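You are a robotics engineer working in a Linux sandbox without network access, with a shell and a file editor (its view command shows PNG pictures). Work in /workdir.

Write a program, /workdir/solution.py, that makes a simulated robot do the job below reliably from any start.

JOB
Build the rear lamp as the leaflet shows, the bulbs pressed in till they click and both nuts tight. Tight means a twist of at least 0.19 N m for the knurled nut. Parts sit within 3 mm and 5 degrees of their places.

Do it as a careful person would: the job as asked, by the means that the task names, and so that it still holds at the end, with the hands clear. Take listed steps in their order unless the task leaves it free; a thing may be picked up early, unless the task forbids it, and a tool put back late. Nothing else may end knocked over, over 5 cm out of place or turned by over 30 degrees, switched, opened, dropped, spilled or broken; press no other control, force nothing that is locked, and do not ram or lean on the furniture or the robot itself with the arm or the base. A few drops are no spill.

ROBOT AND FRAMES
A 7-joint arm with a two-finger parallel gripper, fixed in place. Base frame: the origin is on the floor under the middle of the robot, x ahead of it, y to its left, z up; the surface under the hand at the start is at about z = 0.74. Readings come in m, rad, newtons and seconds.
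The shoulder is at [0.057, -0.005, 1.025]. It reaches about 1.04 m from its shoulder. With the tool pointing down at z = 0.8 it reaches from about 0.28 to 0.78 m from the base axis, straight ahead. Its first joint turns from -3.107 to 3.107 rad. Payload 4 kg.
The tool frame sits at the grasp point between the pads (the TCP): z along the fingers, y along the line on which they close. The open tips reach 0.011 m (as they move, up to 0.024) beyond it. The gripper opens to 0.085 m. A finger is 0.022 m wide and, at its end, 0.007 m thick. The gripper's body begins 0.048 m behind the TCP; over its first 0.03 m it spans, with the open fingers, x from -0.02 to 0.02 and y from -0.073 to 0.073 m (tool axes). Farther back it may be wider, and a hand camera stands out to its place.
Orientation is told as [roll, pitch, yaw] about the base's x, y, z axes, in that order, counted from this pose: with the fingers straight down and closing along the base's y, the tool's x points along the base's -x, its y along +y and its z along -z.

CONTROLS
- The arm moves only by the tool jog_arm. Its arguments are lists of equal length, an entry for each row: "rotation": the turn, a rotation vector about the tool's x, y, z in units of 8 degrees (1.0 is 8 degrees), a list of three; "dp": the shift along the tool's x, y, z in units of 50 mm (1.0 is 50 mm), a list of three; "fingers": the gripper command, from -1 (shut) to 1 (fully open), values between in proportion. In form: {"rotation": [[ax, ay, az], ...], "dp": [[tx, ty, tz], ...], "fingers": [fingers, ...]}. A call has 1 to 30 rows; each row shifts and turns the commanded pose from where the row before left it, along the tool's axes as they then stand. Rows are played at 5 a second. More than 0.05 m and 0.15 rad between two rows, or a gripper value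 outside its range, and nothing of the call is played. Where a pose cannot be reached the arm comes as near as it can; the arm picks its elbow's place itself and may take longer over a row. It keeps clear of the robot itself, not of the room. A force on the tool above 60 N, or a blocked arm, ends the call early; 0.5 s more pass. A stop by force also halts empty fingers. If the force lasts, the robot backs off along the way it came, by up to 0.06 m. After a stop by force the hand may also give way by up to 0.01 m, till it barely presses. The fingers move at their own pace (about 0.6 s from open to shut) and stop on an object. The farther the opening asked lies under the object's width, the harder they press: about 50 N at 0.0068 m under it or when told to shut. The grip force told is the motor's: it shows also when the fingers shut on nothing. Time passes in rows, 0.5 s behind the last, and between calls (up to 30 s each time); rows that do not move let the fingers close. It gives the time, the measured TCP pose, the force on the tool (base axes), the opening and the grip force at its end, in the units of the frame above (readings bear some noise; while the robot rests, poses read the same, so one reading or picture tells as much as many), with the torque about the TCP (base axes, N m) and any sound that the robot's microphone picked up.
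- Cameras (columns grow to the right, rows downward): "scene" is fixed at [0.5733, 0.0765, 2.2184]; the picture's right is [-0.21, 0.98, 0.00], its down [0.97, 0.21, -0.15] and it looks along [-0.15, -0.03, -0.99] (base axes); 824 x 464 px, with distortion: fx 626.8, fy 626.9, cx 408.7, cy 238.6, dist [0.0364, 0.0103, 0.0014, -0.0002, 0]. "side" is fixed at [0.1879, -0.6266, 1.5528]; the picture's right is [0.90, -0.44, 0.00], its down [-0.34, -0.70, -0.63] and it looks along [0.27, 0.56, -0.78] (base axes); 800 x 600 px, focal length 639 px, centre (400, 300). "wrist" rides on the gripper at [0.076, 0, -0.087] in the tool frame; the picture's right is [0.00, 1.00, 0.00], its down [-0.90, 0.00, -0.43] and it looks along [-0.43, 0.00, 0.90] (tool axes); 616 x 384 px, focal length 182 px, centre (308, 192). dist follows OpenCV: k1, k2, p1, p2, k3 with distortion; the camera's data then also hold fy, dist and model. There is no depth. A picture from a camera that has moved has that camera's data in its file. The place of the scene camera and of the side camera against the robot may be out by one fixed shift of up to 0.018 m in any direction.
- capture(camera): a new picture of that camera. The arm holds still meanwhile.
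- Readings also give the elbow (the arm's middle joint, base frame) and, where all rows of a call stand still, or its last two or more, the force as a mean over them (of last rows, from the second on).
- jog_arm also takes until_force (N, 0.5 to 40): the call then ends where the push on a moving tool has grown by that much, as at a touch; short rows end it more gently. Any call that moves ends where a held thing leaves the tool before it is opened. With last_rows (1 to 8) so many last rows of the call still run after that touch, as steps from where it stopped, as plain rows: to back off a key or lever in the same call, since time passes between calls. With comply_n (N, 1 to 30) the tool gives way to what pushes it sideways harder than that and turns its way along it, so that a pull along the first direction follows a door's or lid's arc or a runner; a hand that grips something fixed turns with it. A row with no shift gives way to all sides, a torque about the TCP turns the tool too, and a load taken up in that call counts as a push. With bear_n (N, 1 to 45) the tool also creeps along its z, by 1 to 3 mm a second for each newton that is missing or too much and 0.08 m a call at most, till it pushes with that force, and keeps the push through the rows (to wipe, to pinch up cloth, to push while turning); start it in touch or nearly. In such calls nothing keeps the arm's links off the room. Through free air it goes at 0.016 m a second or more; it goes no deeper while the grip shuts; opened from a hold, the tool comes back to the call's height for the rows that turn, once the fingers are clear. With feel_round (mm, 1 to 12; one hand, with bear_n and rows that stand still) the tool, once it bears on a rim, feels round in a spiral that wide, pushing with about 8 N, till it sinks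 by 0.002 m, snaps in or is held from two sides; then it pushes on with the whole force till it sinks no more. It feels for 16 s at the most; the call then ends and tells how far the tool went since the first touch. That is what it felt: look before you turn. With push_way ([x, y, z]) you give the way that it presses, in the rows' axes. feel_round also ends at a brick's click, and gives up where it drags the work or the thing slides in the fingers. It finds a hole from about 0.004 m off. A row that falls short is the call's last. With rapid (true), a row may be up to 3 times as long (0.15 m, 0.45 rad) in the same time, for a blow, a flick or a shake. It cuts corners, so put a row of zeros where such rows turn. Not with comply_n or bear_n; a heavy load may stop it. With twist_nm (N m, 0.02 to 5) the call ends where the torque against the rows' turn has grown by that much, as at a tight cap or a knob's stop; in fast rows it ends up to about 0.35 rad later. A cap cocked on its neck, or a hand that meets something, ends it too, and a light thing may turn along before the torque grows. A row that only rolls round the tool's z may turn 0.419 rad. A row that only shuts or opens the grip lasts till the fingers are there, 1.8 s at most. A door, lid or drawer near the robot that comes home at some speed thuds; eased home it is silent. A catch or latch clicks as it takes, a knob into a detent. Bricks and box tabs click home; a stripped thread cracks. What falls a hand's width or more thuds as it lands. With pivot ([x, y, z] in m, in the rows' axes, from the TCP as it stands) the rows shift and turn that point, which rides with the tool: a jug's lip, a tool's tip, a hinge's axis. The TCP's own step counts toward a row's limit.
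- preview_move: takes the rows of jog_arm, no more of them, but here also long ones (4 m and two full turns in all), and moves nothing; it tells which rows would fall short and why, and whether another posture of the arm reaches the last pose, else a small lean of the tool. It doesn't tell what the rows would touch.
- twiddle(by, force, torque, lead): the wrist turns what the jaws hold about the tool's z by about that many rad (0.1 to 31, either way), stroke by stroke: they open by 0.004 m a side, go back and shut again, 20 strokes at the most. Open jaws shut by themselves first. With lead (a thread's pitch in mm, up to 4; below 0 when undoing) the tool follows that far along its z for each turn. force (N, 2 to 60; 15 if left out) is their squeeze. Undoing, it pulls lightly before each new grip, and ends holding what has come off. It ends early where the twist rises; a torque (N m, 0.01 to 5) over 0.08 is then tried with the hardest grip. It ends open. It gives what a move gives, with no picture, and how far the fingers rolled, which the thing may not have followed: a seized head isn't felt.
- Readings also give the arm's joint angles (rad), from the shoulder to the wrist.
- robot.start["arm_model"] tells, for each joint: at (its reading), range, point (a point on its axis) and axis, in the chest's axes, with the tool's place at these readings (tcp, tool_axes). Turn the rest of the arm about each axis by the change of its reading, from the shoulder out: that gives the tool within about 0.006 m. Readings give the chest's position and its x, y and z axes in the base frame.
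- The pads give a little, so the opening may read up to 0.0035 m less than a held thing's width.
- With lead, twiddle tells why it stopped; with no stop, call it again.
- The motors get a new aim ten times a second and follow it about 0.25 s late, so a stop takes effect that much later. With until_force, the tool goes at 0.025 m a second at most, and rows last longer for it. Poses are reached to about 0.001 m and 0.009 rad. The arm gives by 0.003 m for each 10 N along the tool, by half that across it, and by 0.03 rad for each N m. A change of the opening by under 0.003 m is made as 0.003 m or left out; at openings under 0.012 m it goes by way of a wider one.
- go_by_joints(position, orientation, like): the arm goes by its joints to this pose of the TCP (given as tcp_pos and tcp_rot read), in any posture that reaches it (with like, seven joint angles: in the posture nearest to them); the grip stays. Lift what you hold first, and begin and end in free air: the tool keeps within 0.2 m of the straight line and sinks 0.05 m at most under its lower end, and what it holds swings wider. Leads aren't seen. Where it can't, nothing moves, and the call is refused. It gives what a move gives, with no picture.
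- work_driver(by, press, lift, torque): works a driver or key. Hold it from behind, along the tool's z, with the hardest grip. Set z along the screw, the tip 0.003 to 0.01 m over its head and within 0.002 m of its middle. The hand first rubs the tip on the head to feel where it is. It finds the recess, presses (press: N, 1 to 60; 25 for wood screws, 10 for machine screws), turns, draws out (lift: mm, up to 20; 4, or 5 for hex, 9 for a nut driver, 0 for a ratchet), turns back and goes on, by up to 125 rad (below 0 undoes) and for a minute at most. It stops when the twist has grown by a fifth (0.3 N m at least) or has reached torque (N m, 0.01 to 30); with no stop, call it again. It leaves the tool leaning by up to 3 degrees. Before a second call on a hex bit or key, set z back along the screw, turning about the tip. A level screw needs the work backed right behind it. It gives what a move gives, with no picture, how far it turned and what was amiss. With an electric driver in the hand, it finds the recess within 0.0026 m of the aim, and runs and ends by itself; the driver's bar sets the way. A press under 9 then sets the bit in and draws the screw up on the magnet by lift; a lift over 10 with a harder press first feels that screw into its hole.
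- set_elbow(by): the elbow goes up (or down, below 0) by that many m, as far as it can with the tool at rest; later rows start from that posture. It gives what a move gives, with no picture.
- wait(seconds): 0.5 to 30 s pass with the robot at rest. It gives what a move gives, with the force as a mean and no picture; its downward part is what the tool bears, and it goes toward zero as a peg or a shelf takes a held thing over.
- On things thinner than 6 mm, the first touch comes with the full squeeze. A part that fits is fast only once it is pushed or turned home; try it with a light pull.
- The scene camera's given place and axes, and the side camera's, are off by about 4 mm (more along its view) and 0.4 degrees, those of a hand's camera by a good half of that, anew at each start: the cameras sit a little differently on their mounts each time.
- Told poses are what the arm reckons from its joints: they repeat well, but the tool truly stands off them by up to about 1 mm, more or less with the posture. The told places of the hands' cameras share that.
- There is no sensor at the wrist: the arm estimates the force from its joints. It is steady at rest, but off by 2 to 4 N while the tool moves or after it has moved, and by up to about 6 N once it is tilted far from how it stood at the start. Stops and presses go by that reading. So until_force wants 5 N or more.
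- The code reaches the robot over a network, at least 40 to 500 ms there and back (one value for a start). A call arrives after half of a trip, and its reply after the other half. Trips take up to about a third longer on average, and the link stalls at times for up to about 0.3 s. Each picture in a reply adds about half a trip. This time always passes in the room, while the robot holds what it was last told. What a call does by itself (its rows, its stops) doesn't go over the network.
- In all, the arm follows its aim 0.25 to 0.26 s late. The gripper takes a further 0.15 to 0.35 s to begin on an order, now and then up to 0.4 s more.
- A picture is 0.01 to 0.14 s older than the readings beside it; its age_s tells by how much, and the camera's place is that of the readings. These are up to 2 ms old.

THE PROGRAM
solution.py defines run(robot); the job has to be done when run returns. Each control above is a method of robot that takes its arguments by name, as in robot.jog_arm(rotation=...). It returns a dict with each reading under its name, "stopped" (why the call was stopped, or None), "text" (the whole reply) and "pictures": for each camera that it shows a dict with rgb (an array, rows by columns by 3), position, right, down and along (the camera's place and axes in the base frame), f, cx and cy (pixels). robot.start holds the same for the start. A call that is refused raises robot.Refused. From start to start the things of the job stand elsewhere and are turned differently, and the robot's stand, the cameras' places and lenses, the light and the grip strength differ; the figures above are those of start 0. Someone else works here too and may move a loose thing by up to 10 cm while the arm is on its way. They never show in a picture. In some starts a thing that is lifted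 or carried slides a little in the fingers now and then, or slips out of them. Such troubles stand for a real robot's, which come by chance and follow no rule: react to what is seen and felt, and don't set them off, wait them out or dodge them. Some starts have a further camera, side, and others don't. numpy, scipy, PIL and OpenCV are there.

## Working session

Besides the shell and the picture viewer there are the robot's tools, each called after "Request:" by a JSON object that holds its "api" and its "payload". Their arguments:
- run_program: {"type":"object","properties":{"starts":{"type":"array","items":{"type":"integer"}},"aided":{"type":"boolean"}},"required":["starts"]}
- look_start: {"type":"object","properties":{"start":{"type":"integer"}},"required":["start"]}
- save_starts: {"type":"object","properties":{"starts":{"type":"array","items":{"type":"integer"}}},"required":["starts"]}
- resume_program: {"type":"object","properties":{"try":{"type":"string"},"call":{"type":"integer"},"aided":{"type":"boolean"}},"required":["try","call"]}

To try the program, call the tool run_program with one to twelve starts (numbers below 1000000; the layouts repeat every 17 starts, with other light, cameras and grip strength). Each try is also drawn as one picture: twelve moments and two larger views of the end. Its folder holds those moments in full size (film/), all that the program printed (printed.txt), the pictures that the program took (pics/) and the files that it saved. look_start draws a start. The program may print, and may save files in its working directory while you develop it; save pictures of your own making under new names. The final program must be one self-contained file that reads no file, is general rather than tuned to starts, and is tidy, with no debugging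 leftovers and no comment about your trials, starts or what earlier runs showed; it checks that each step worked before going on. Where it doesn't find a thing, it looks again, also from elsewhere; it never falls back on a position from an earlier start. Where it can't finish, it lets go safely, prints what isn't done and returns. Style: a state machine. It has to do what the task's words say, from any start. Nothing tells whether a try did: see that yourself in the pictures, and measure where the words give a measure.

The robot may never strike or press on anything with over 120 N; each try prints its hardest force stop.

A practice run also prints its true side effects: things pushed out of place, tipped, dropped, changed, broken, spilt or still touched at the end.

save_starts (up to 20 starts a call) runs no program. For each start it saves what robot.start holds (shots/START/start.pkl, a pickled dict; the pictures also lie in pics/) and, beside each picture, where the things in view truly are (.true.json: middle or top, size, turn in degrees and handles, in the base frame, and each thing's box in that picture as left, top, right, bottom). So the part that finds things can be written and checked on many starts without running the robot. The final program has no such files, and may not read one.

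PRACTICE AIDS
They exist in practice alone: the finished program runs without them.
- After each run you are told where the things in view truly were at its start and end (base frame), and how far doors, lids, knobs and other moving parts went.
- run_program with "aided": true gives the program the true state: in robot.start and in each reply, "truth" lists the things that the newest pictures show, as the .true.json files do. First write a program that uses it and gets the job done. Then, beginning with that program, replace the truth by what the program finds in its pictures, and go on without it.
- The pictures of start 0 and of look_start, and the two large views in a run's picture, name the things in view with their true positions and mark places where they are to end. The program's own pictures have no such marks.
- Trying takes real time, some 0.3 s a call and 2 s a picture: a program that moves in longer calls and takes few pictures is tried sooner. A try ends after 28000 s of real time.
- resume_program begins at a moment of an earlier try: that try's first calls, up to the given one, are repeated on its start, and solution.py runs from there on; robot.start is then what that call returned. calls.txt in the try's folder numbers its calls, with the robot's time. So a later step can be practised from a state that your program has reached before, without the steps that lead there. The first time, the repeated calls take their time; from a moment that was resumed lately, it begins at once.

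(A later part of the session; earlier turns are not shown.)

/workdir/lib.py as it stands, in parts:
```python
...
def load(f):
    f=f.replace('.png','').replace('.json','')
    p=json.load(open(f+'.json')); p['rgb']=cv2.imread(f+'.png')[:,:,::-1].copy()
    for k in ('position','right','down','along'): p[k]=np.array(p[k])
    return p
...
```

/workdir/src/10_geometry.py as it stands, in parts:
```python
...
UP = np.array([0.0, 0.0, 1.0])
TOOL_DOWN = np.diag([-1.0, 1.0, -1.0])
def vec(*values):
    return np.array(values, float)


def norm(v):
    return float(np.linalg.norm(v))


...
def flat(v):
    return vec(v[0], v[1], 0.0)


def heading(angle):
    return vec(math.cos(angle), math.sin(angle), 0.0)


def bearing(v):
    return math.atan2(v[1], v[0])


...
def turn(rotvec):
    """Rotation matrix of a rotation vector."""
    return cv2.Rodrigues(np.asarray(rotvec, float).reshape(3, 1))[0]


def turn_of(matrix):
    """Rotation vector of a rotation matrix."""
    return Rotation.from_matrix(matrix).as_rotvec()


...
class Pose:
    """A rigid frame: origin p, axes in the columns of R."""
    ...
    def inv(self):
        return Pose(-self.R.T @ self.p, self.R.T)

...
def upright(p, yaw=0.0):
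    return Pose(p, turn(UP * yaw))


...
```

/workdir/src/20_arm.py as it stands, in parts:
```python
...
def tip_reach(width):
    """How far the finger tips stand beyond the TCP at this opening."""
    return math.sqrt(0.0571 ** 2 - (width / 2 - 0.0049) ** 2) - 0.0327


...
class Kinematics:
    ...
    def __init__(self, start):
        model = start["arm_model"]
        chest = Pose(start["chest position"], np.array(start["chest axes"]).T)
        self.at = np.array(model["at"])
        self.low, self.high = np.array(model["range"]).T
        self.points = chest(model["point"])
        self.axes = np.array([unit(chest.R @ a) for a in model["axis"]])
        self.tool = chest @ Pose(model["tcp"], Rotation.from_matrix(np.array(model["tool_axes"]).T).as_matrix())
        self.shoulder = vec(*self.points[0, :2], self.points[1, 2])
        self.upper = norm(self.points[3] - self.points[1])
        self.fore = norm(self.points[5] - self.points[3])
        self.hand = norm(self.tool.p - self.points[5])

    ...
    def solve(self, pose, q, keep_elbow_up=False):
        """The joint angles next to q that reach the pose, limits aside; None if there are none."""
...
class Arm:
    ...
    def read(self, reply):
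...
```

View /workdir/v/a.png

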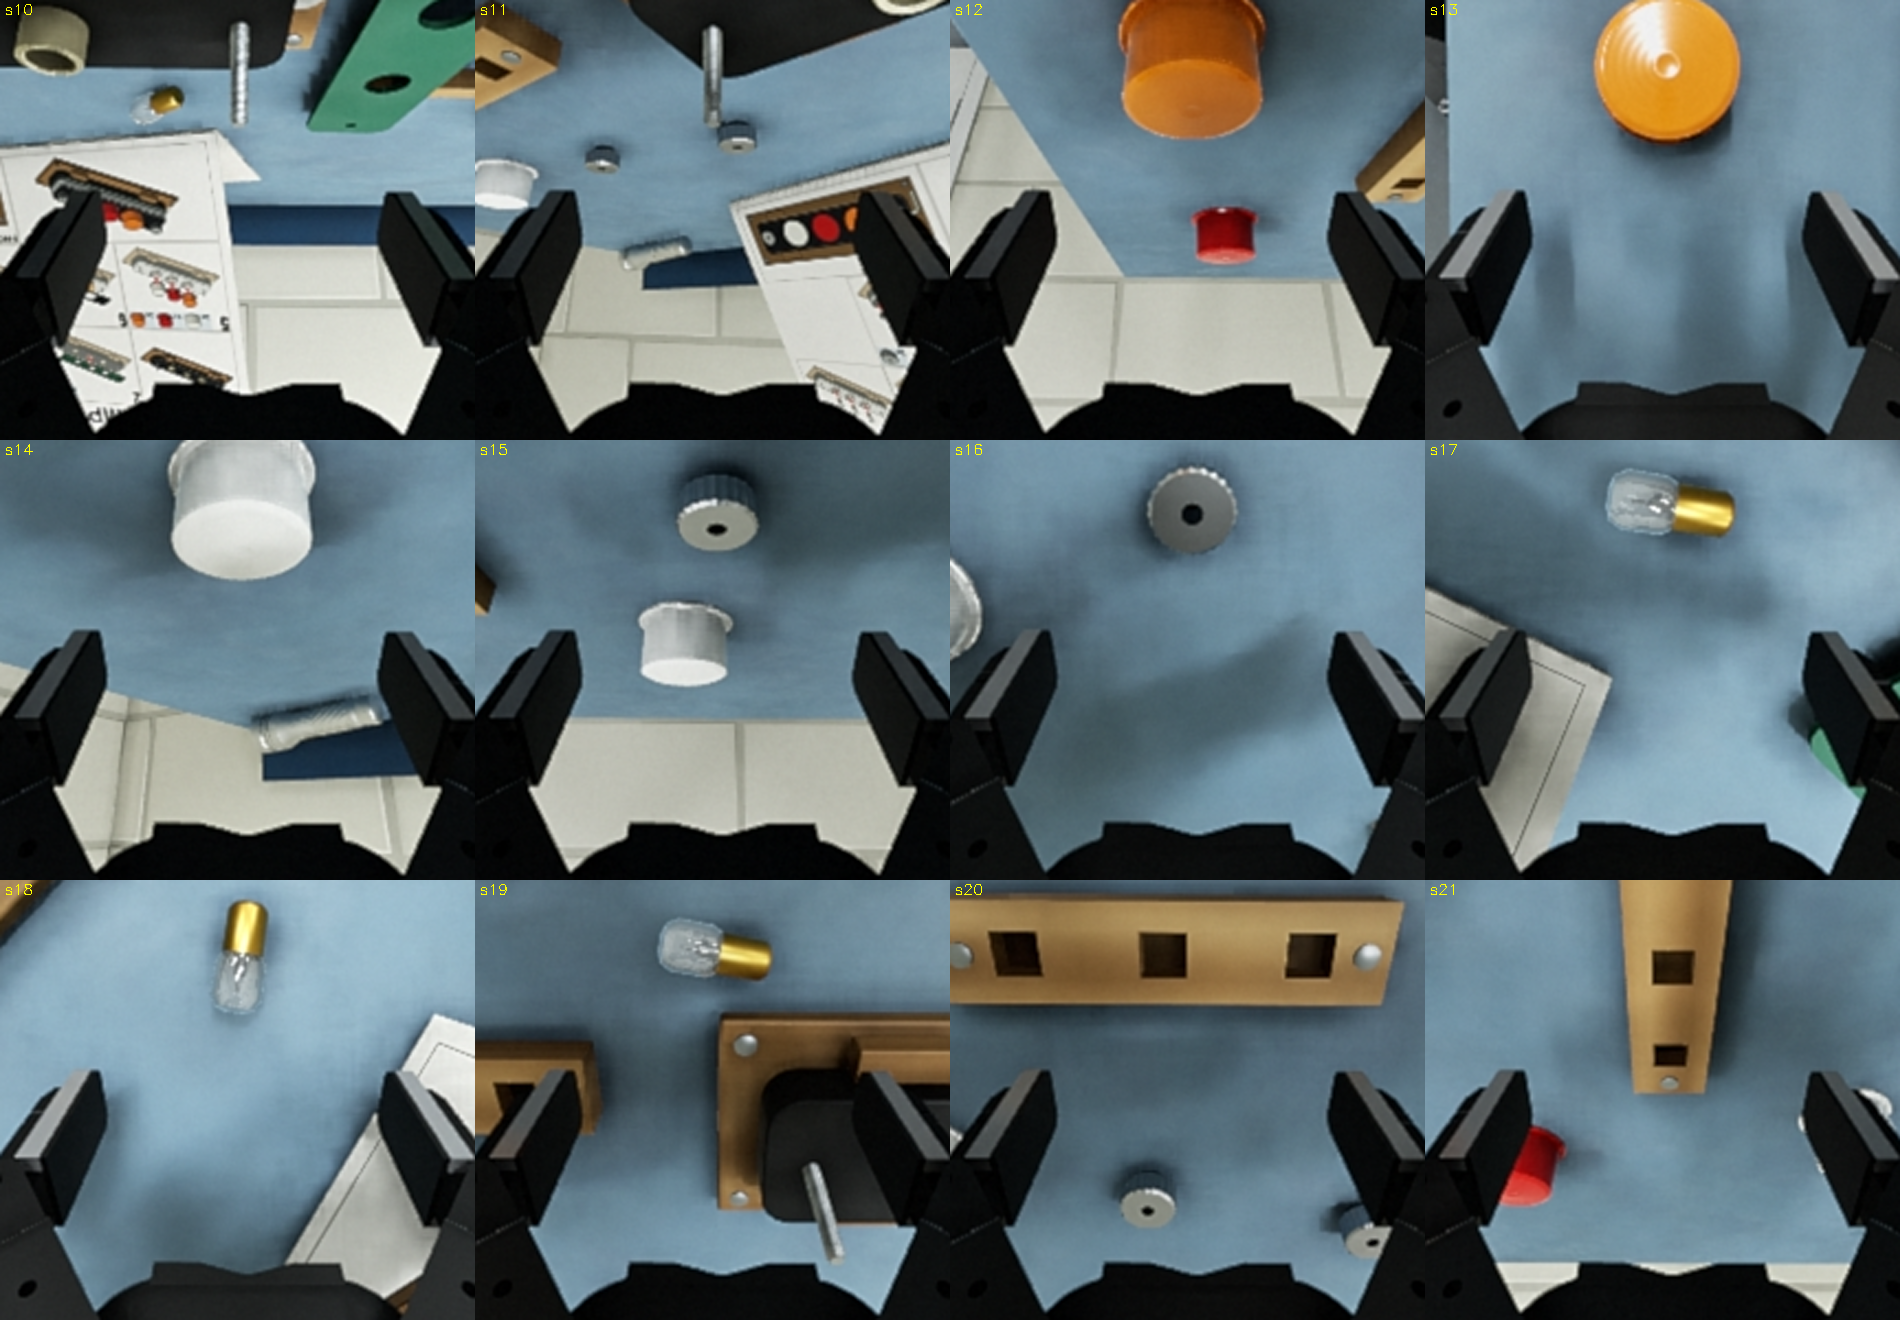

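```bash
cd /workdir; cat > src/30_view.py <<'EOF'
# ---------------------------------------------------------------- pictures and edge fitting

CAMERA_AT = vec(0.076, 0.0, -0.087)


def box_corners(xs, ys, zs):
    return np.array([(x, y, z) for x in xs for y in ys for z in zs])


def hand_hulls(width):
    """Convex pieces of the gripper in the tool frame, as the hand camera sees them."""
    tip, y = tip_reach(width), width / 2
    pad = box_corners((-0.011, 0.011), (y, y + 0.0075), (tip, tip - 0.038))
    back = np.vstack([box_corners((-0.008, 0.008), (y + 0.004, y + 0.011), (tip - 0.01,)),
                      box_corners((-0.0135, 0.0135), (y + 0.001, y + 0.021), (tip - 0.036, tip - 0.052))])
    links = np.vstack([box_corners((-0.0195, 0.0195), (y + 0.001, y + 0.016), (tip - 0.04,)),
                       box_corners((-0.0195, 0.0195), (y + 0.016, y + 0.033), (tip - 0.047,)),
                       box_corners((-0.0195, 0.0195), (0.004, 0.075), (-0.085,))])
    body = box_corners((-0.03, 0.03), (-0.03, 0.03), (-0.064, -0.085))
    return [body] + [piece * (1, side, 1) for piece in (pad, back, links) for side in (1, -1)]


class View:
    """A picture with its camera; for the hand camera also the tool's pose and what the gripper hides."""

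    def __init__(self, picture, width=None, mount=None):
        self.rgb = np.asarray(picture["rgb"], np.float32)
        self.size = vec(self.rgb.shape[1], self.rgb.shape[0])
        self.focal = vec(picture["f"], picture.get("fy", picture["f"]))
        self.centre = vec(picture["cx"], picture["cy"]) - 0.5
        self.distortion = picture.get("dist")
        axes = np.array([picture["right"], picture["down"], picture["along"]]).T
        self.told = Pose(picture["position"], Rotation.from_matrix(axes).as_matrix())
        self.camera = self.told
        self.width = width
        self.open = np.ones(self.rgb.shape[:2], np.uint8)
        if mount is not None:
            self.tool = self.told @ mount.told.inv()
            self.camera = self.tool @ mount.true
            for hull in hand_hulls(width):
                self.hide(self.tool(hull))

    def project(self, points, camera=None):
        camera = camera or self.camera
        local = (np.asarray(points, float) - camera.p) @ camera.R
        xy = local[..., :2] / np.maximum(local[..., 2:], 1e-3)
        if self.distortion is not None:
            k1, k2, p1, p2, k3 = self.distortion
            x, y = xy[..., 0], xy[..., 1]
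            r2 = np.minimum(x * x + y * y, 4.0)
            gain = 1 + r2 * (k1 + r2 * (k2 + r2 * k3))
            xy = np.stack([x * gain + 2 * p1 * x * y + p2 * (r2 + 2 * x * x),
                           y * gain + p1 * (r2 + 2 * y * y) + 2 * p2 * x * y], -1)
        return xy * self.focal + self.centre

    def hide(self, points, grow=2):
        """Leaves the outline of a convex body out of all later measurements."""
        hull = cv2.convexHull(np.clip(self.project(points), -4000, 4000).round().astype(np.int32))
        cv2.fillConvexPoly(self.open, hull, 0)
        cv2.polylines(self.open, [hull], True, 0, 2 * grow - 1)

    def sample(self, image, pixels, how=cv2.INTER_LINEAR):
        pixels = np.clip(pixels, -100, 10000).astype(np.float32)
        grid = pixels.reshape(len(pixels), -1, 2)
        values = cv2.remap(image, grid[..., 0], grid[..., 1], how, borderMode=cv2.BORDER_CONSTANT)
        return values.reshape(pixels.shape[:-1] + image.shape[2:])

    def sees(self, points):
        return self.sample(self.open, self.project(points), cv2.INTER_NEAREST) > 0

    def find_edges(self, points, tangents, reach):
        """Looks across each model edge for a change of colour: its pixel, its normal and its strength."""
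        at = self.project(points)
        along = self.project(points + 1e-4 * tangents) - at
        along /= np.maximum(np.linalg.norm(along, axis=1, keepdims=True), 1e-9)
        normal = np.stack([-along[:, 1], along[:, 0]], 1)
        offsets = np.arange(-reach - 1, reach + 1.01, 0.25)
        across = at[:, None] + offsets[None, :, None] * normal[:, None]
        profile = sum(self.sample(self.rgb, across + side * along[:, None], cv2.INTER_CUBIC) for side in (-0.7, 0, 0.7))
        slope = np.linalg.norm(profile[:, 4:] - profile[:, :-4], axis=2) / 3
        offsets = offsets[2:-2]
        peak = (slope[:, 1:-1] >= slope[:, :-2]) & (slope[:, 1:-1] >= slope[:, 2:])
        merit = np.sqrt(slope[:, 1:-1]) * np.exp(-0.5 * (offsets[1:-1] / (0.9 * reach)) ** 2) * peak
        best, rows = merit.argmax(1) + 1, np.arange(len(at))
        left, top, right = (slope[rows, best + k] for k in (-1, 0, 1))
        offset = offsets[best] + 0.125 * (left - right) / np.minimum(left - 2 * top + right, -1e-6)
        seen = self.sample(self.open, across[:, ::4], cv2.INTER_NEAREST).min(1) > 0
        return at + np.clip(offset, -reach, reach)[:, None] * normal, normal, top * (merit.max(1) > 0), seen


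class Mount:
    """The hand camera in the tool frame: as the robot tells it, and as it truly sits."""

    def __init__(self):
        lean = math.asin(0.4305)
        along = vec(-math.sin(lean), 0, math.cos(lean))
        self.told = Pose(CAMERA_AT, np.array([[0, 1, 0], np.cross(along, [0, 1, 0]), along]).T)
        self.true = self.told


class Edges:
    """Points on a model's edges, in its own frame, with their tangents."""

    def __init__(self, *pieces):
        self.points = np.vstack([piece[0] for piece in pieces])
        self.tangents = np.vstack([piece[1] for piece in pieces])


def ring(centre, radius, count):
    """A level circle: points, tangents and outward normals."""
    angles = (np.arange(count) + 0.5) * 2 * math.pi / count
    out = np.stack([np.cos(angles), np.sin(angles), np.zeros(count)], 1)
    return np.array(centre) + radius * out, np.cross(UP, out), out


def only(piece, keep):
    return tuple(part[keep] for part in piece)


def facing(piece, eye):
    """Which points of a rim have their wall turned towards the eye."""
    return np.einsum("ij,ij->i", eye - piece[0], piece[2]) > 0


def flanks(centre, radius, low, high, eye, count):
    """The two outlines of an upright cylinder."""
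    towards = flat(eye - np.array(centre))
    angle = math.acos(min(1.0, radius / max(norm(towards), 1e-6)))
    points = [flat(centre) + radius * heading(bearing(towards) + side * angle) + UP * z
              for side in (1, -1) for z in np.linspace(low, high, count)]
    return np.array(points), np.repeat([UP, -UP], count, axis=0)


class Fit:
    """The result of matching a model to pictures."""

    def __init__(self, x, share, count, spread):
        self.x, self.share, self.count, self.spread = x, share, count, spread


def fit_edges(items, sigma, reaches=(6, 3, 1.5, 1.5), least=10.0):
    """Finds the parameters x, with the prior spreads sigma, that lay model edges on picture edges.

    Each item is (view, model, place): model(eye) gives the edges seen from a point, and place(x) gives
    the model's pose and the camera's (None for the view's own).
    """
    sigma = np.array(sigma, float)
    x = np.zeros(len(sigma))
    for reach in reaches:
        matches, seen_count = [], 0
        for view, model, place in items:
            pose, camera = place(x)
            back = view.camera @ (camera or view.camera).inv() @ pose
            edges = model(back.inv()(view.camera.p))
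            pixels, normals, strength, seen = view.find_edges(back(edges.points), edges.tangents @ back.R.T, reach)
            good = seen & (strength > least)
            seen_count += int(seen.sum())
            matches.append((view, place, edges.points[good], pixels[good], normals[good]))

        def misses(u):
            parts = []
            for view, place, points, pixels, normals in matches:
                pose, camera = place(u * sigma)
                parts.append(np.einsum("ij,ij->i", view.project(pose(points), camera) - pixels, normals))
            return np.concatenate(parts)

        u, scale = x / sigma, max(0.35, reach / 4)
        for _ in range(4):
            miss = misses(u)
            slopes = np.stack([(misses(u + 1e-3 * e) - miss) * 1e3 for e in np.eye(len(u))], 1)
            for _ in range(3):
                weight = 1 / (1 + (miss / scale) ** 2) / (3 * scale) ** 2
                information = slopes.T @ (slopes * weight[:, None]) + np.eye(len(u))
                step = -np.linalg.solve(information, slopes.T @ (weight * miss) + u)
                u, miss = u + step, miss + slopes @ step
        x = u * sigma
    count = int((np.abs(misses(u)) < 0.7).sum())
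    return Fit(x, count / max(seen_count, 1), count, np.sqrt(np.diag(np.linalg.inv(information))) * sigma)


EOF
cat > dev.py <<'EOF'
import pickle, sys, glob, os, json
src=''.join(open(f).read() for f in sorted(glob.glob('/workdir/src/*.py')))
exec(compile(src,'/workdir/v/all.py','exec')); open('/workdir/v/all.py','w').write(src)
np.set_printoptions(precision=4,suppress=True,linewidth=200)
def draw(view,pts,sc=3,crop=None,im=None,col=(255,0,255)):
    if im is None: im=cv2.resize(view.rgb.clip(0,255).astype(np.uint8),None,fx=sc,fy=sc,interpolation=cv2.INTER_CUBIC)
    if pts is not None and len(pts):
        for (u,v),s in zip(view.project(pts),view.sees(pts)):
            if abs(u)<5000 and abs(v)<5000: cv2.circle(im,(int(round(((u+0.5)*sc-0.5)*16)),int(round(((v+0.5)*sc-0.5)*16))),14,col if s else (255,255,0),-1,cv2.LINE_AA,4)
    if crop is not None: im=im[int(crop[1]*sc):int(crop[3]*sc),int(crop[0]*sc):int(crop[2]*sc)]
    return im
def around(view,pt,half,hy=None):
    u,v=view.project(np.array(pt)); hy=hy or half
    u=int(np.clip(u,half,view.size[0]-half)); v=int(np.clip(v,hy,view.size[1]-hy)); return (u-half,v-hy,u+half,v+hy)
def sheet(f,ims,cols,labels=None):
    h=max(i.shape[0] for i in ims); w=max(i.shape[1] for i in ims)
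    rows=(len(ims)+cols-1)//cols; M=np.zeros((rows*h,cols*w,3),np.uint8)
    for k,i in enumerate(ims):
        M[k//cols*h:k//cols*h+i.shape[0],k%cols*w:k%cols*w+i.shape[1]]=i if i.ndim==3 else i[...,None]
        if labels: cv2.putText(M,str(labels[k]),(k%cols*w+3,k//cols*h+14),0,0.5,(255,255,0),1)
    cv2.imwrite(f,M[:,:,::-1])
EOF
cat > t1.py <<'EOF'
from dev import *
S=pickle.load(open('runs/005_start0/shots.pkl','rb'))
print(S[0][1]['f'],S[0][1]['position'],S[0][1]['along'])
rel=[Pose(s[3],s[4]).inv()@View(s[1]).told for s in S]
print(np.mean([r.p for r in rel],0),np.std([r.p for r in rel],0),np.mean([r.R for r in rel],0))
m=Mount(); ims=[]
for i in (27,29,32,34):
    v=View(S[i][1],S[i][2],m); im=(np.clip(v.rgb/255,0,1)**0.5*255).astype(np.uint8); im=cv2.resize(im,None,fx=2,fy=2,interpolation=cv2.INTER_CUBIC)
    c,_=cv2.findContours(cv2.resize(1-v.open,None,fx=2,fy=2,interpolation=cv2.INTER_NEAREST),cv2.RETR_LIST,cv2.CHAIN_APPROX_NONE); cv2.drawContours(im,c,-1,(255,0,0),1); ims.append(im[380:,200:1032])
sheet('v/a.png',ims,2)
EOF
python3 t1.py
```

```text
182.5 [0.4499 0.0507 0.9741] [ 0.4276  0.0006 -0.904 ]
[ 0.0757 -0.0004 -0.0856] [0.0007 0.0006 0.0004] [[ 0.0012 -0.9027 -0.4302]
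 [ 1.      0.0011  0.0006]
 [-0.0001 -0.4302  0.9027]]
```

View /workdir/v/a.png

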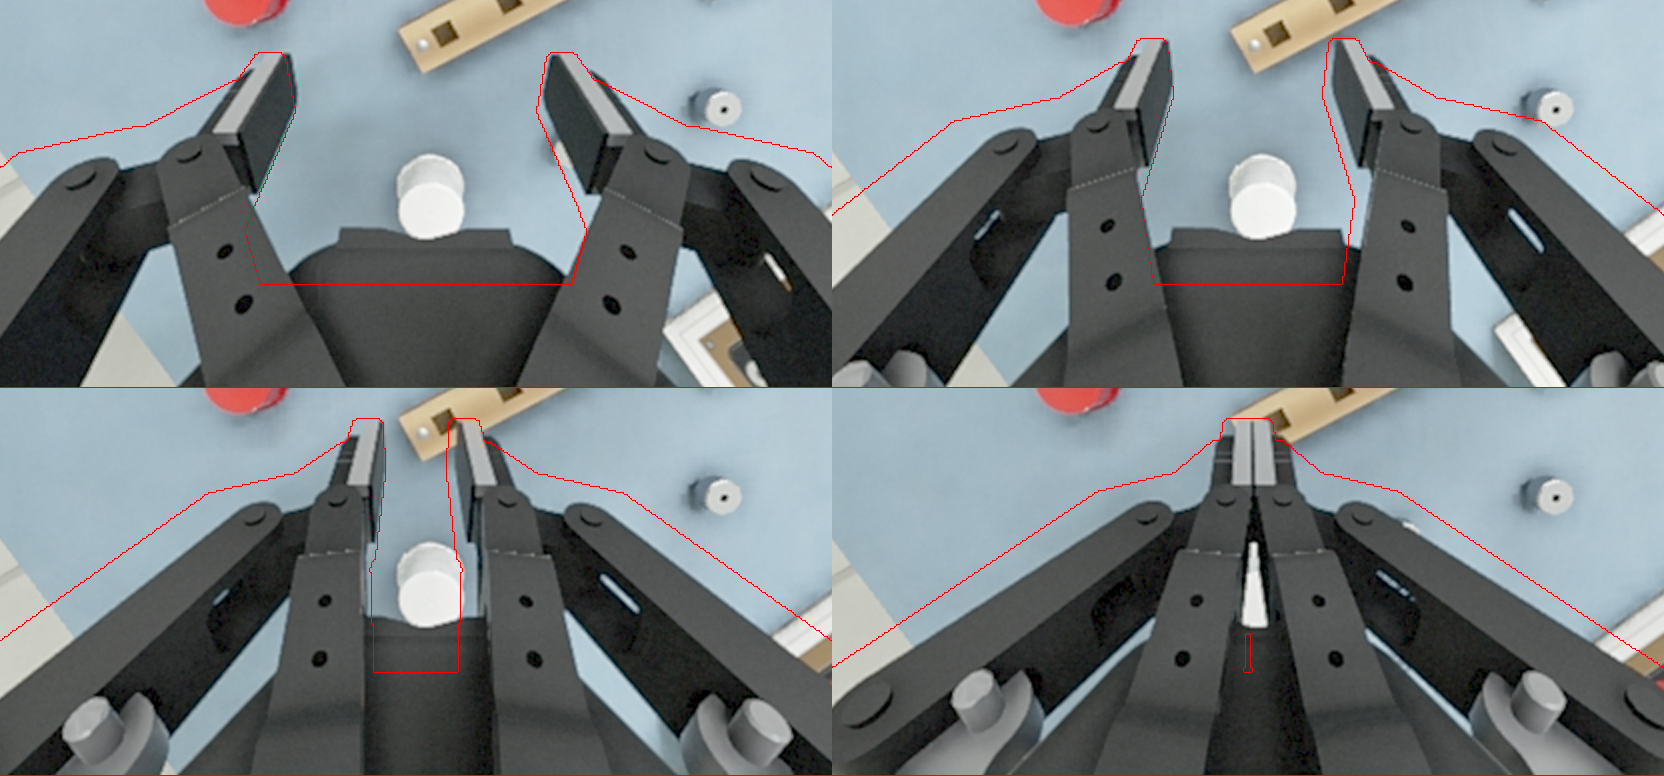

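```bash
cd /workdir; cat > t1.py <<'EOF'
from dev import *
S=pickle.load(open('runs/005_start0/shots.pkl','rb'))
for s in S[::2]:
    r=Pose(s[3],s[4]).inv()@View(s[1]).told; print(s[0],(r.p*1000).round(1),(turn_of(r.R@Mount().told.R.T)*1000).round(1))
for i in range(0,17,2):
    s=pickle.load(open(f'shots/{i}/start.pkl','rb'))
    r=Pose(s['tcp_pos'],Rotation.from_euler('xyz',s['tcp_rot']).as_matrix()@TOOL_DOWN).inv()@View(s['pictures']['wrist']).told; print(i,(r.p*1000).round(1),(turn_of(r.R@Mount().told.R.T)*1000).round(1),s['pictures']['wrist']['f'])
EOF
python3 t1.py
```

```text
housing [ 75.9  -0.7 -84.9] [ 0.4 -1.8 -1. ]
housing [ 75.6  -1.  -85.2] [ 0.4 -1.1 -1.7]
housing [ 74.5  -0.4 -85.1] [-1.2  0.7 -2.6]
housing [ 75.7   0.8 -85.6] [ 0.3  0.4 -1.7]
housing [ 76.1   0.4 -85.5] [ 0.1 -0.7 -3.6]
stud [ 76.4  -1.1 -86.5] [-0.2  0.3 -0.5]
lens [ 75.9  -0.4 -85.2] [-2.   1.2 -1.5]
white [ 76.3  -0.8 -85.4] [1.4 1.8 0.1]
nut [ 75.8  -0.8 -85.1] [-0.3  1.9 -1. ]
bulb [ 74.9  -0.7 -85.9] [-0.3  0.3  0.4]
holder [ 75.8  -0.7 -85.5] [-0.9  0.5 -1.6]
refl [ 76.   -0.5 -85.9] [-0.9  1.  -1. ]
refl [ 77.4   0.5 -86.1] [-2.8  1.8 -1.2]
bez [ 76.6  -0.3 -85.2] [ 0.9 -0.2 -0.9]
grip [ 75.   -0.8 -85.8] [ 0.6  0.  -0.5]
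grip [ 75.   -0.8 -85.8] [ 0.6  0.  -0.5]
grip [ 75.   -0.8 -85.8] [ 0.7  0.  -0.5]
grip [ 75.   -1.  -85.8] [-1.3  0.  -0.5]
0 [ 76.   -0.6 -85.9] [ 0.9 -0.1 -0.3] 182.5
2 [ 75.    0.1 -85.7] [-1.1  0.1 -0.1] 182.5
4 [ 74.8   0.4 -85.3] [0.7 0.2 1.1] 182.5
6 [ 75.8   0.5 -85.8] [-1.5  0.5 -0.7] 182.5
8 [ 75.   -0.7 -85.7] [-1.5  1.   0.7] 182.5
10 [ 75.4   0.7 -85.3] [ 1.2 -0.7 -0.1] 182.5
12 [ 76.   -0.7 -85.6] [-0.6 -0.8 -1. ] 182.5
14 [ 75.4   0.6 -85.8] [-0.3 -0.4 -1.9] 182.5
16 [ 75.9  -0.9 -86. ] [-0.6  0.  -0.4] 182.5
```

```bash
cd /workdir; sed -i 's/body = box_corners((-0.03, 0.03), (-0.03, 0.03), (-0.064, -0.085))/body = box_corners((-0.03, 0.03), (-0.03, 0.03), (-0.05, -0.085))/' src/30_view.py
cat >> dev.py <<'EOF'
def rounded(hl,hw,rc,z,step=0.006):
    P=[];T=[]
    for s in (1,-1):
        for x in np.linspace(-1,1,41)*(hl-rc): P.append((x,s*hw,z)); T.append((-s,0,0))
        for y in np.linspace(-1,1,7)*(hw-rc): P.append((s*hl,y,z)); T.append((0,s,0))
        for t in (1,-1):
            for a in np.linspace(0.25,1.32,3): P.append((s*(hl-rc+rc*math.cos(a)),t*(hw-rc+rc*math.sin(a)),z)); T.append((-t*math.sin(a),s*math.cos(a),0))
    T=np.array(T,float); return np.array(P),T,np.cross(T,UP)
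def fit_general(views,geo,p0,sig,reaches=(6,3,1.5,1.5),least=10):
    """geo(p,i)->(points,tangents,use,camera)"""
    names=list(sig); s=np.array([sig[k] for k in names]); u=np.zeros(len(s))
    P=lambda u:{**p0,**{k:p0.get(k,0)+u[j]*s[j] for j,k in enumerate(names)}}
    for reach in reaches:
        M=[]
        for i,v in enumerate(views):
            pts,tan,use,cam=geo(P(u),i); v.camera=cam
            px,n,st,seen=v.find_edges(pts,tan,reach); g=use&seen&(st>least); M.append((g,px[g],n[g]))
        def res(u,split=False):
            p=P(u); out=[]
            for i,v in enumerate(views):
                pts,_,_,cam=geo(p,i); g,px,n=M[i]; out.append(np.einsum('ij,ij->i',v.project(pts[g],cam)-px,n)+p.get('bias',0))
            return out if split else np.concatenate(out)
        sc=max(0.3,reach/4)
        for _ in range(3):
            r=res(u); J=np.stack([(res(u+1e-3*e)-r)*1e3 for e in np.eye(len(u))],1)
            for _ in range(4):
                w=1/(1+(r/sc)**2)/(3*sc)**2; H=J.T@(J*w[:,None])+np.eye(len(u)); st=-np.linalg.solve(H,J.T@(w*r)+u); u=u+st; r=r+J@st
    return P(u),res(u,True),dict(zip(names,np.sqrt(np.diag(np.linalg.inv(H)))*s))
EOF
cat > t2.py <<'EOF'
from dev import *
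S=pickle.load(open('runs/005_start0/shots.pkl','rb'))[:12]
m=Mount(); m.told=Pose([0.0757,0,-0.0856],m.told.R); m.true=m.told
def go(hyp,perview):
    V=[View(s[1],s[2],m) for s in S]
    tools=[v.tool if hyp=='cam' else Pose(s[3],s[4]) if hyp=='tcp' else Pose(s[3],v.tool.R) for v,s in zip(V,S)]
    def geo(p,i):
        t=tools[i]
        if perview: t=Pose(t.p+[p.get(f'v{i}{k}',0) for k in range(3)],turn([p.get(f'v{i}{k}',0) for k in range(3,6)])@t.R)
        cam=t@Pose(m.told.p+[p.get(f'c{k}',0) for k in range(3)],turn([p.get(f'c{k}',0) for k in range(3,6)])@m.told.R)
        H=upright([p['x'],p['y'],0],p['yaw']); eye=H.inv()(cam.p); pcs=[]
        for k in (-1,0,1):
            o=ring((k*p['pitch'],0,p['zs']),p['ro'],24); pcs.append((o[0],o[1],~facing(o,eye)))
            o=ring((k*p['pitch'],0,p['zs']),p['ri'],24); pcs.append((o[0],-o[1],np.ones(24,bool)))
        o=rounded(p['hl'],p['hw'],p['rc'],p['zh']); pcs.append((o[0],o[1],~facing(o,eye)))
        for k in (-1,1):
            o=flanks((k*p['stud'],0,0),p['rs'],0.778,0.80,eye,8); pcs.append((o[0],o[1],np.full(16,norm(flat(eye-vec(k*0.125,0,0)))>0.05)))
        return H(np.vstack([c[0] for c in pcs])),np.vstack([c[1] for c in pcs])@H.R.T,np.concatenate([c[2] for c in pcs]),cam
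    p0=dict(x=0.489,y=0.05,yaw=math.pi/2,zs=0.784,zh=0.772,ro=0.011,ri=0.0077,pitch=0.062,hl=0.14,hw=0.029,rc=0.012,stud=0.125,rs=0.003,c1=-0.002,c2=0.002)
    sig=dict(x=.005,y=.005,yaw=.03,zs=.005,zh=.005,ro=.001,ri=.001,pitch=.001,hl=.002,hw=.002,rc=.003,stud=.002,rs=.001,c0=.004,c1=.004,c2=.004,c3=.006,c4=.006,c5=.006)
    if perview:
        for i in range(len(V)):
            for k in range(6): sig[f'v{i}{k}']=0.001 if k<3 else 0.002
    p,r,sd=fit_general(V,geo,p0,sig,(7,4,2,1.5,1.5))
    print(hyp,perview,{k:round(float(v)*1000,2) for k,v in p.items() if k[0]!='v'}); print(' med',np.round([np.median(abs(x)) for x in r],2))
    if perview:
        for i in range(len(V)): print('  ',np.round([p[f'v{i}{k}']*1000 for k in range(6)],1),((Pose(S[i][3],S[i][4]).p-V[i].tool.p)*1000).round(1))
        sheet('v/a.png',[draw(V[i],geo(p,i)[0][geo(p,i)[2]],3,around(V[i],(0.489,0.08,0.78),150,60)) for i in (1,2,6,10)],2)
go('cam',0);go('tcp',0);go('mix',0);go('cam',1)
EOF
python3 t2.py
```

```text
cam 0 {'x': 489.98, 'y': 49.44, 'yaw': 1570.42, 'zs': 784.16, 'zh': 769.79, 'ro': 10.71, 'ri': 7.46, 'pitch': 61.93, 'hl': 142.47, 'hw': 31.82, 'rc': 14.36, 'stud': 124.81, 'rs': 3.04, 'c1': -1.85, 'c2': -3.47, 'c0': -0.54, 'c3': 0.28, 'c4': 0.23, 'c5': -2.85}
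 med [0.21 0.19 0.17 0.21 0.17 0.24 0.15 0.19 0.23 0.11 0.34 0.19]
tcp 0 {'x': 490.16, 'y': 50.25, 'yaw': 1570.23, 'zs': 785.15, 'zh': 770.82, 'ro': 10.77, 'ri': 7.49, 'pitch': 62.24, 'hl': 143.08, 'hw': 31.93, 'rc': 14.32, 'stud': 125.32, 'rs': 3.07, 'c1': -1.99, 'c2': -5.16, 'c0': -0.16, 'c3': 0.01, 'c4': -0.78, 'c5': -4.44}
 med [0.15 0.26 0.14 0.45 0.11 0.34 0.18 0.2  0.17 0.17 0.4  0.16]
mix 0 {'x': 490.2, 'y': 50.3, 'yaw': 1571.37, 'zs': 785.06, 'zh': 770.64, 'ro': 10.77, 'ri': 7.49, 'pitch': 62.23, 'hl': 143.13, 'hw': 31.95, 'rc': 14.42, 'stud': 125.34, 'rs': 3.07, 'c1': -1.79, 'c2': -5.07, 'c0': -0.27, 'c3': 0.43, 'c4': -0.13, 'c5': -3.71}
 med [0.17 0.24 0.13 0.49 0.14 0.26 0.17 0.18 0.19 0.17 0.38 0.18]
cam 1 {'x': 489.94, 'y': 49.41, 'yaw': 1570.69, 'zs': 784.02, 'zh': 769.69, 'ro': 10.66, 'ri': 7.44, 'pitch': 61.72, 'hl': 141.99, 'hw': 31.7, 'rc': 14.37, 'stud': 124.45, 'rs': 3.05, 'c1': -1.83, 'c2': -2.74, 'c0': -0.49, 'c3': 0.32, 'c4': -0.46, 'c5': -3.0}
 med [0.1  0.15 0.12 0.17 0.12 0.17 0.14 0.13 0.15 0.09 0.21 0.18]
   [-0.2 -0.3 -0.1 -0.2  0.2 -0.3] [0.1 0.6 0.5]
   [-0.1 -0.1 -0.2 -0.1  0.2  0.3] [ 0.4  1.1 -0.6]
   [ 0.2  0.1 -0.  -0.1  0.2 -0.1] [-0.   0.9  0.4]
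   [ 0.2 -0.   0.2 -0.1 -0.5  0.3] [ 0.3  0.6 -0.5]
   [-0.1  0.3  0.1 -0.   0.2 -0.2] [0.1 1.1 0.6]
   [ 0.  -0.2  0.3 -0.4  0.1  0.2] [ 0.3 -0.   0.8]
   [-0.1 -0.1 -0.  -0.2  0.1  0.1] [-0.1  0.9  0. ]
   [-0.2  0.2 -0.2 -0.2 -0.2 -0.2] [0.6 1.1 0.2]
   [ 0.1 -0.3 -0.1 -0.1  0.3 -0.3] [ 0.2  0.7 -0. ]
   [ 0.  -0.1  0.1 -0.2 -0.1 -0.1] [ 0.4  0.4 -0. ]
   [-0.  -0.1  0.  -0.1  0.1  0.2] [ 1.2  1.1 -0.1]
   [ 0.1  0.6  0.  -0.1  0.4  0. ] [ 0.8 -0.1  0.2]
```

View /workdir/v/a.png

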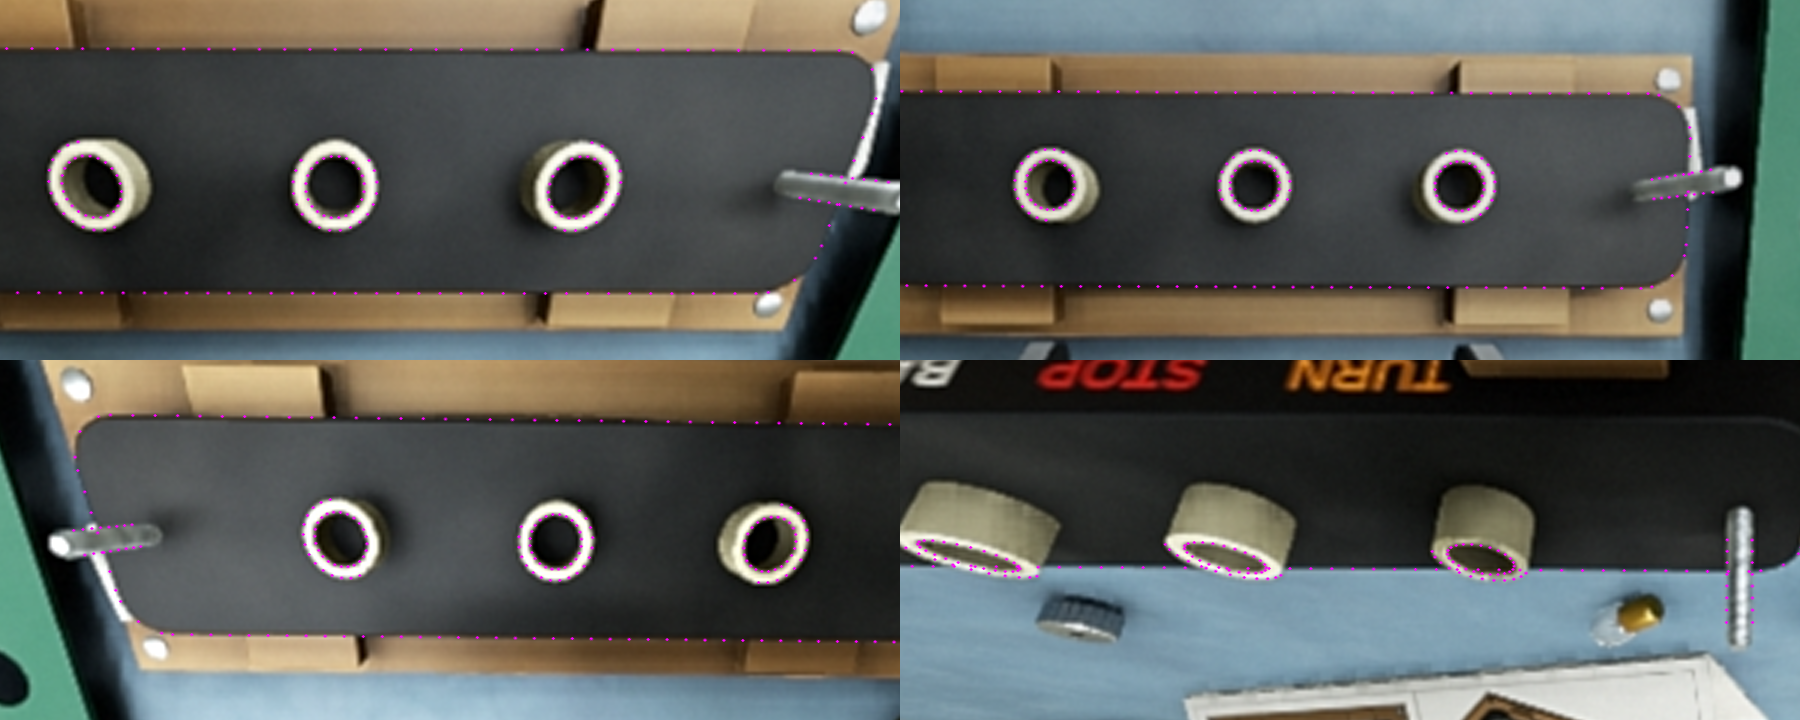

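```bash
cd /workdir; sed -i 's/^CAMERA_AT = .*/CAMERA_AT = vec(0.0757, 0.0, -0.0856)/' src/30_view.py; cat > t3.py <<'EOF'
from dev import *
S=pickle.load(open('runs/005_start0/shots.pkl','rb'))
m=Mount(); m.true=Pose(m.told.p+[-0.00054,-0.00185,-0.00347],turn([0.00028,0.00023,-0.00285])@m.told.R)
V=[View(s[1],s[2],m) for s in S]; ims=[]
def run(name,idx,mk,p0,sig,half,reaches=(5,3,1.5,1.5),sc=4):
    vs=[V[i] for i in idx]
    def geo(p,i):
        cam=vs[i].camera; H=Pose([p['x'],p['y'],p.get('z',0)],turn(UP*p.get('yaw',0))@turn([0,p.get('pitch',0),0])); pcs=mk(p,H.inv()(cam.p))
        return H(np.vstack([c[0] for c in pcs])),np.vstack([c[1] for c in pcs])@H.R.T,np.concatenate([c[2] for c in pcs]),cam
    p,r,sd=fit_general(vs,geo,p0,sig,reaches)
    print(name,{k:round(float(v)*1000,2) for k,v in p.items()},np.round([np.median(abs(x)) for x in r],2))
    for i in range(min(2,len(vs))):
        g=geo(p,i); ims.append(draw(vs[i],g[0][g[2]],sc,around(vs[i],g[0].mean(0),*half)))
def al(o): return (o[0],o[1],np.ones(len(o[0]),bool))
def far(o,eye): return (o[0],o[1],~facing(o,eye))
def near(o,eye): return (o[0],o[1],facing(o,eye))
def plate(p,eye):
    pcs=[far(rounded(p['hl'],p['hw'],p['rc'],p['zt']),eye)]
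    for k in (-1,1): pcs.append(al(ring((k*p['stud'],0,p['zt']),p['rs'],16)))
    for k in (-1,0,1): pcs.append(near(ring((k*p['hp'],0,p.get('zc',p['zt'])),p['rh'],32),eye) if 'zc' not in p else far(ring((k*p['hp'],0,p['zc']),p['rh'],32),eye))
    return pcs
sp=dict(x=.003,y=.003,yaw=.02,zt=.002,hl=.002,hw=.001,rc=.003,stud=.001,rs=.001,hp=.001,rh=.002)
b=dict(hl=.14,hw=.029,rc=.012,stud=.125,rs=.0037,hp=.062)
run('gasket',[25,22,23],plate,dict(b,x=.5,y=.255,yaw=-.035,zt=.758,rh=.0115),sp,(200,45),sc=2)
run('refl',[23,22,24],plate,dict(b,x=.499,y=.361,yaw=.157,zt=.766,zc=.770,rh=.02),dict(sp,zc=.002),(200,45),sc=2)
run('bezel',[26,22,23],plate,dict(b,x=.503,y=.481,yaw=.017,zt=.760,rh=.0235),sp,(200,45),sc=2)
sheet('v/a.png',ims,2); ims.clear()
def lens(p,eye): return [al(ring((0,0,p['zt']),p['rt'],40)),al(flanks((0,0,0),p['rb'],.748,.766,eye,6)) if norm(flat(eye))>0.05 else (np.zeros((12,3)),np.ones((12,3)),np.zeros(12,bool)),near(ring((0,0,p['zf']),p['rf'],40),eye)]
run('lens',[12,13],lens,dict(x=.347,y=-.193,zt=.772,rt=.0225,rb=.0225,rf=.0265,zf=.741),dict(x=.002,y=.002,zt=.001,rt=.002,rb=.002,rf=.002,zf=.001),(50,50))
def nut(p,eye): return [al(ring((0,0,p['zt']),p['rt'],40)),al(ring((0,0,p['zt']),p['rh'],12))]
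run('nut',[15,16],nut,dict(x=.594,y=-.25,zt=.757,rt=.013,rh=.003),dict(x=.002,y=.002,zt=.001,rt=.002,rh=.002),(25,25),sc=8,reaches=(3,2,1.5))
def stud(p,eye): return [far(ring((0,0,p['zt']),p['rt'],24),eye),al(flanks((0,0,0),.003,.778,.80,eye,8))]
run('stud',[10,6,2],stud,dict(x=.49,y=.1745,zt=.81,rt=.0028),dict(x=.002,y=.002,zt=.004,rt=.0003),(25,25),sc=8)
sheet('v/b.png',ims,3)
import lib
def orth(v,c,z,yaw,w=0.06,h=0.04,res=0.0001):
    U,W=np.meshgrid((np.arange(int(w/res))-int(w/res)/2)*res,(np.arange(int(h/res))-int(h/res)/2)*res)
    X=upright([*c,z],yaw)(np.dstack([U,-W,0*U])); return lib.grid(v.sample(v.rgb,v.project(X),cv2.INTER_CUBIC).clip(0,255).astype(np.uint8),res,0.005)
o=[orth(V[17],(.613,.122),.749,math.radians(-168-90+180)),orth(V[18],(.613,.122),.749,math.radians(-168-90+180)),orth(V[19],(.412,-.112),.749,math.radians(144+90)),orth(V[20],(.47,-.24),.76,0),orth(V[21],(.47,-.24),.76,0)]
b=cv2.imread('v/b.png')[:,:,::-1]; sheet('v/c.png',o,3); a=cv2.imread('v/a.png')[:,:,::-1]; c=cv2.imread('v/c.png')[:,:,::-1]
W=1800; pad=lambda i:np.pad(i,((0,0),(0,W-i.shape[1]),(0,0)))
cv2.imwrite('v/a.png',np.vstack([pad(a),pad(b),pad(c)])[:,:,::-1])
EOF
python3 t3.py
```

```text
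gasket {'hl': 139.65, 'hw': 29.0, 'rc': 12.37, 'stud': 124.75, 'rs': 3.39, 'hp': 61.97, 'x': 499.84, 'y': 255.18, 'yaw': -34.94, 'zt': 756.65, 'rh': 11.79} [0.13 0.13 0.57]
refl {'hl': 139.85, 'hw': 29.19, 'rc': 12.54, 'stud': 124.79, 'rs': 3.11, 'hp': 62.03, 'x': 498.83, 'y': 360.49, 'yaw': 165.07, 'zt': 762.61, 'zc': 767.53, 'rh': 17.49} [0.17 0.18 0.17]
bezel {'hl': 140.11, 'hw': 28.99, 'rc': 12.35, 'stud': 125.24, 'rs': 3.39, 'hp': 62.1, 'x': 503.71, 'y': 480.54, 'yaw': 22.39, 'zt': 758.26, 'rh': 23.74} [0.11 0.1  0.19]
lens {'x': 346.63, 'y': -193.38, 'zt': 769.07, 'rt': 22.98, 'rb': 23.09, 'rf': 26.83, 'zf': 740.91} [0.21 0.38]
nut {'x': 593.59, 'y': -250.23, 'zt': 755.07, 'rt': 13.05, 'rh': 3.09} [0.4 0.2]
stud {'x': 489.98, 'y': 173.88, 'zt': 812.38, 'rt': 2.8} [0.47 0.21 0.23]
```

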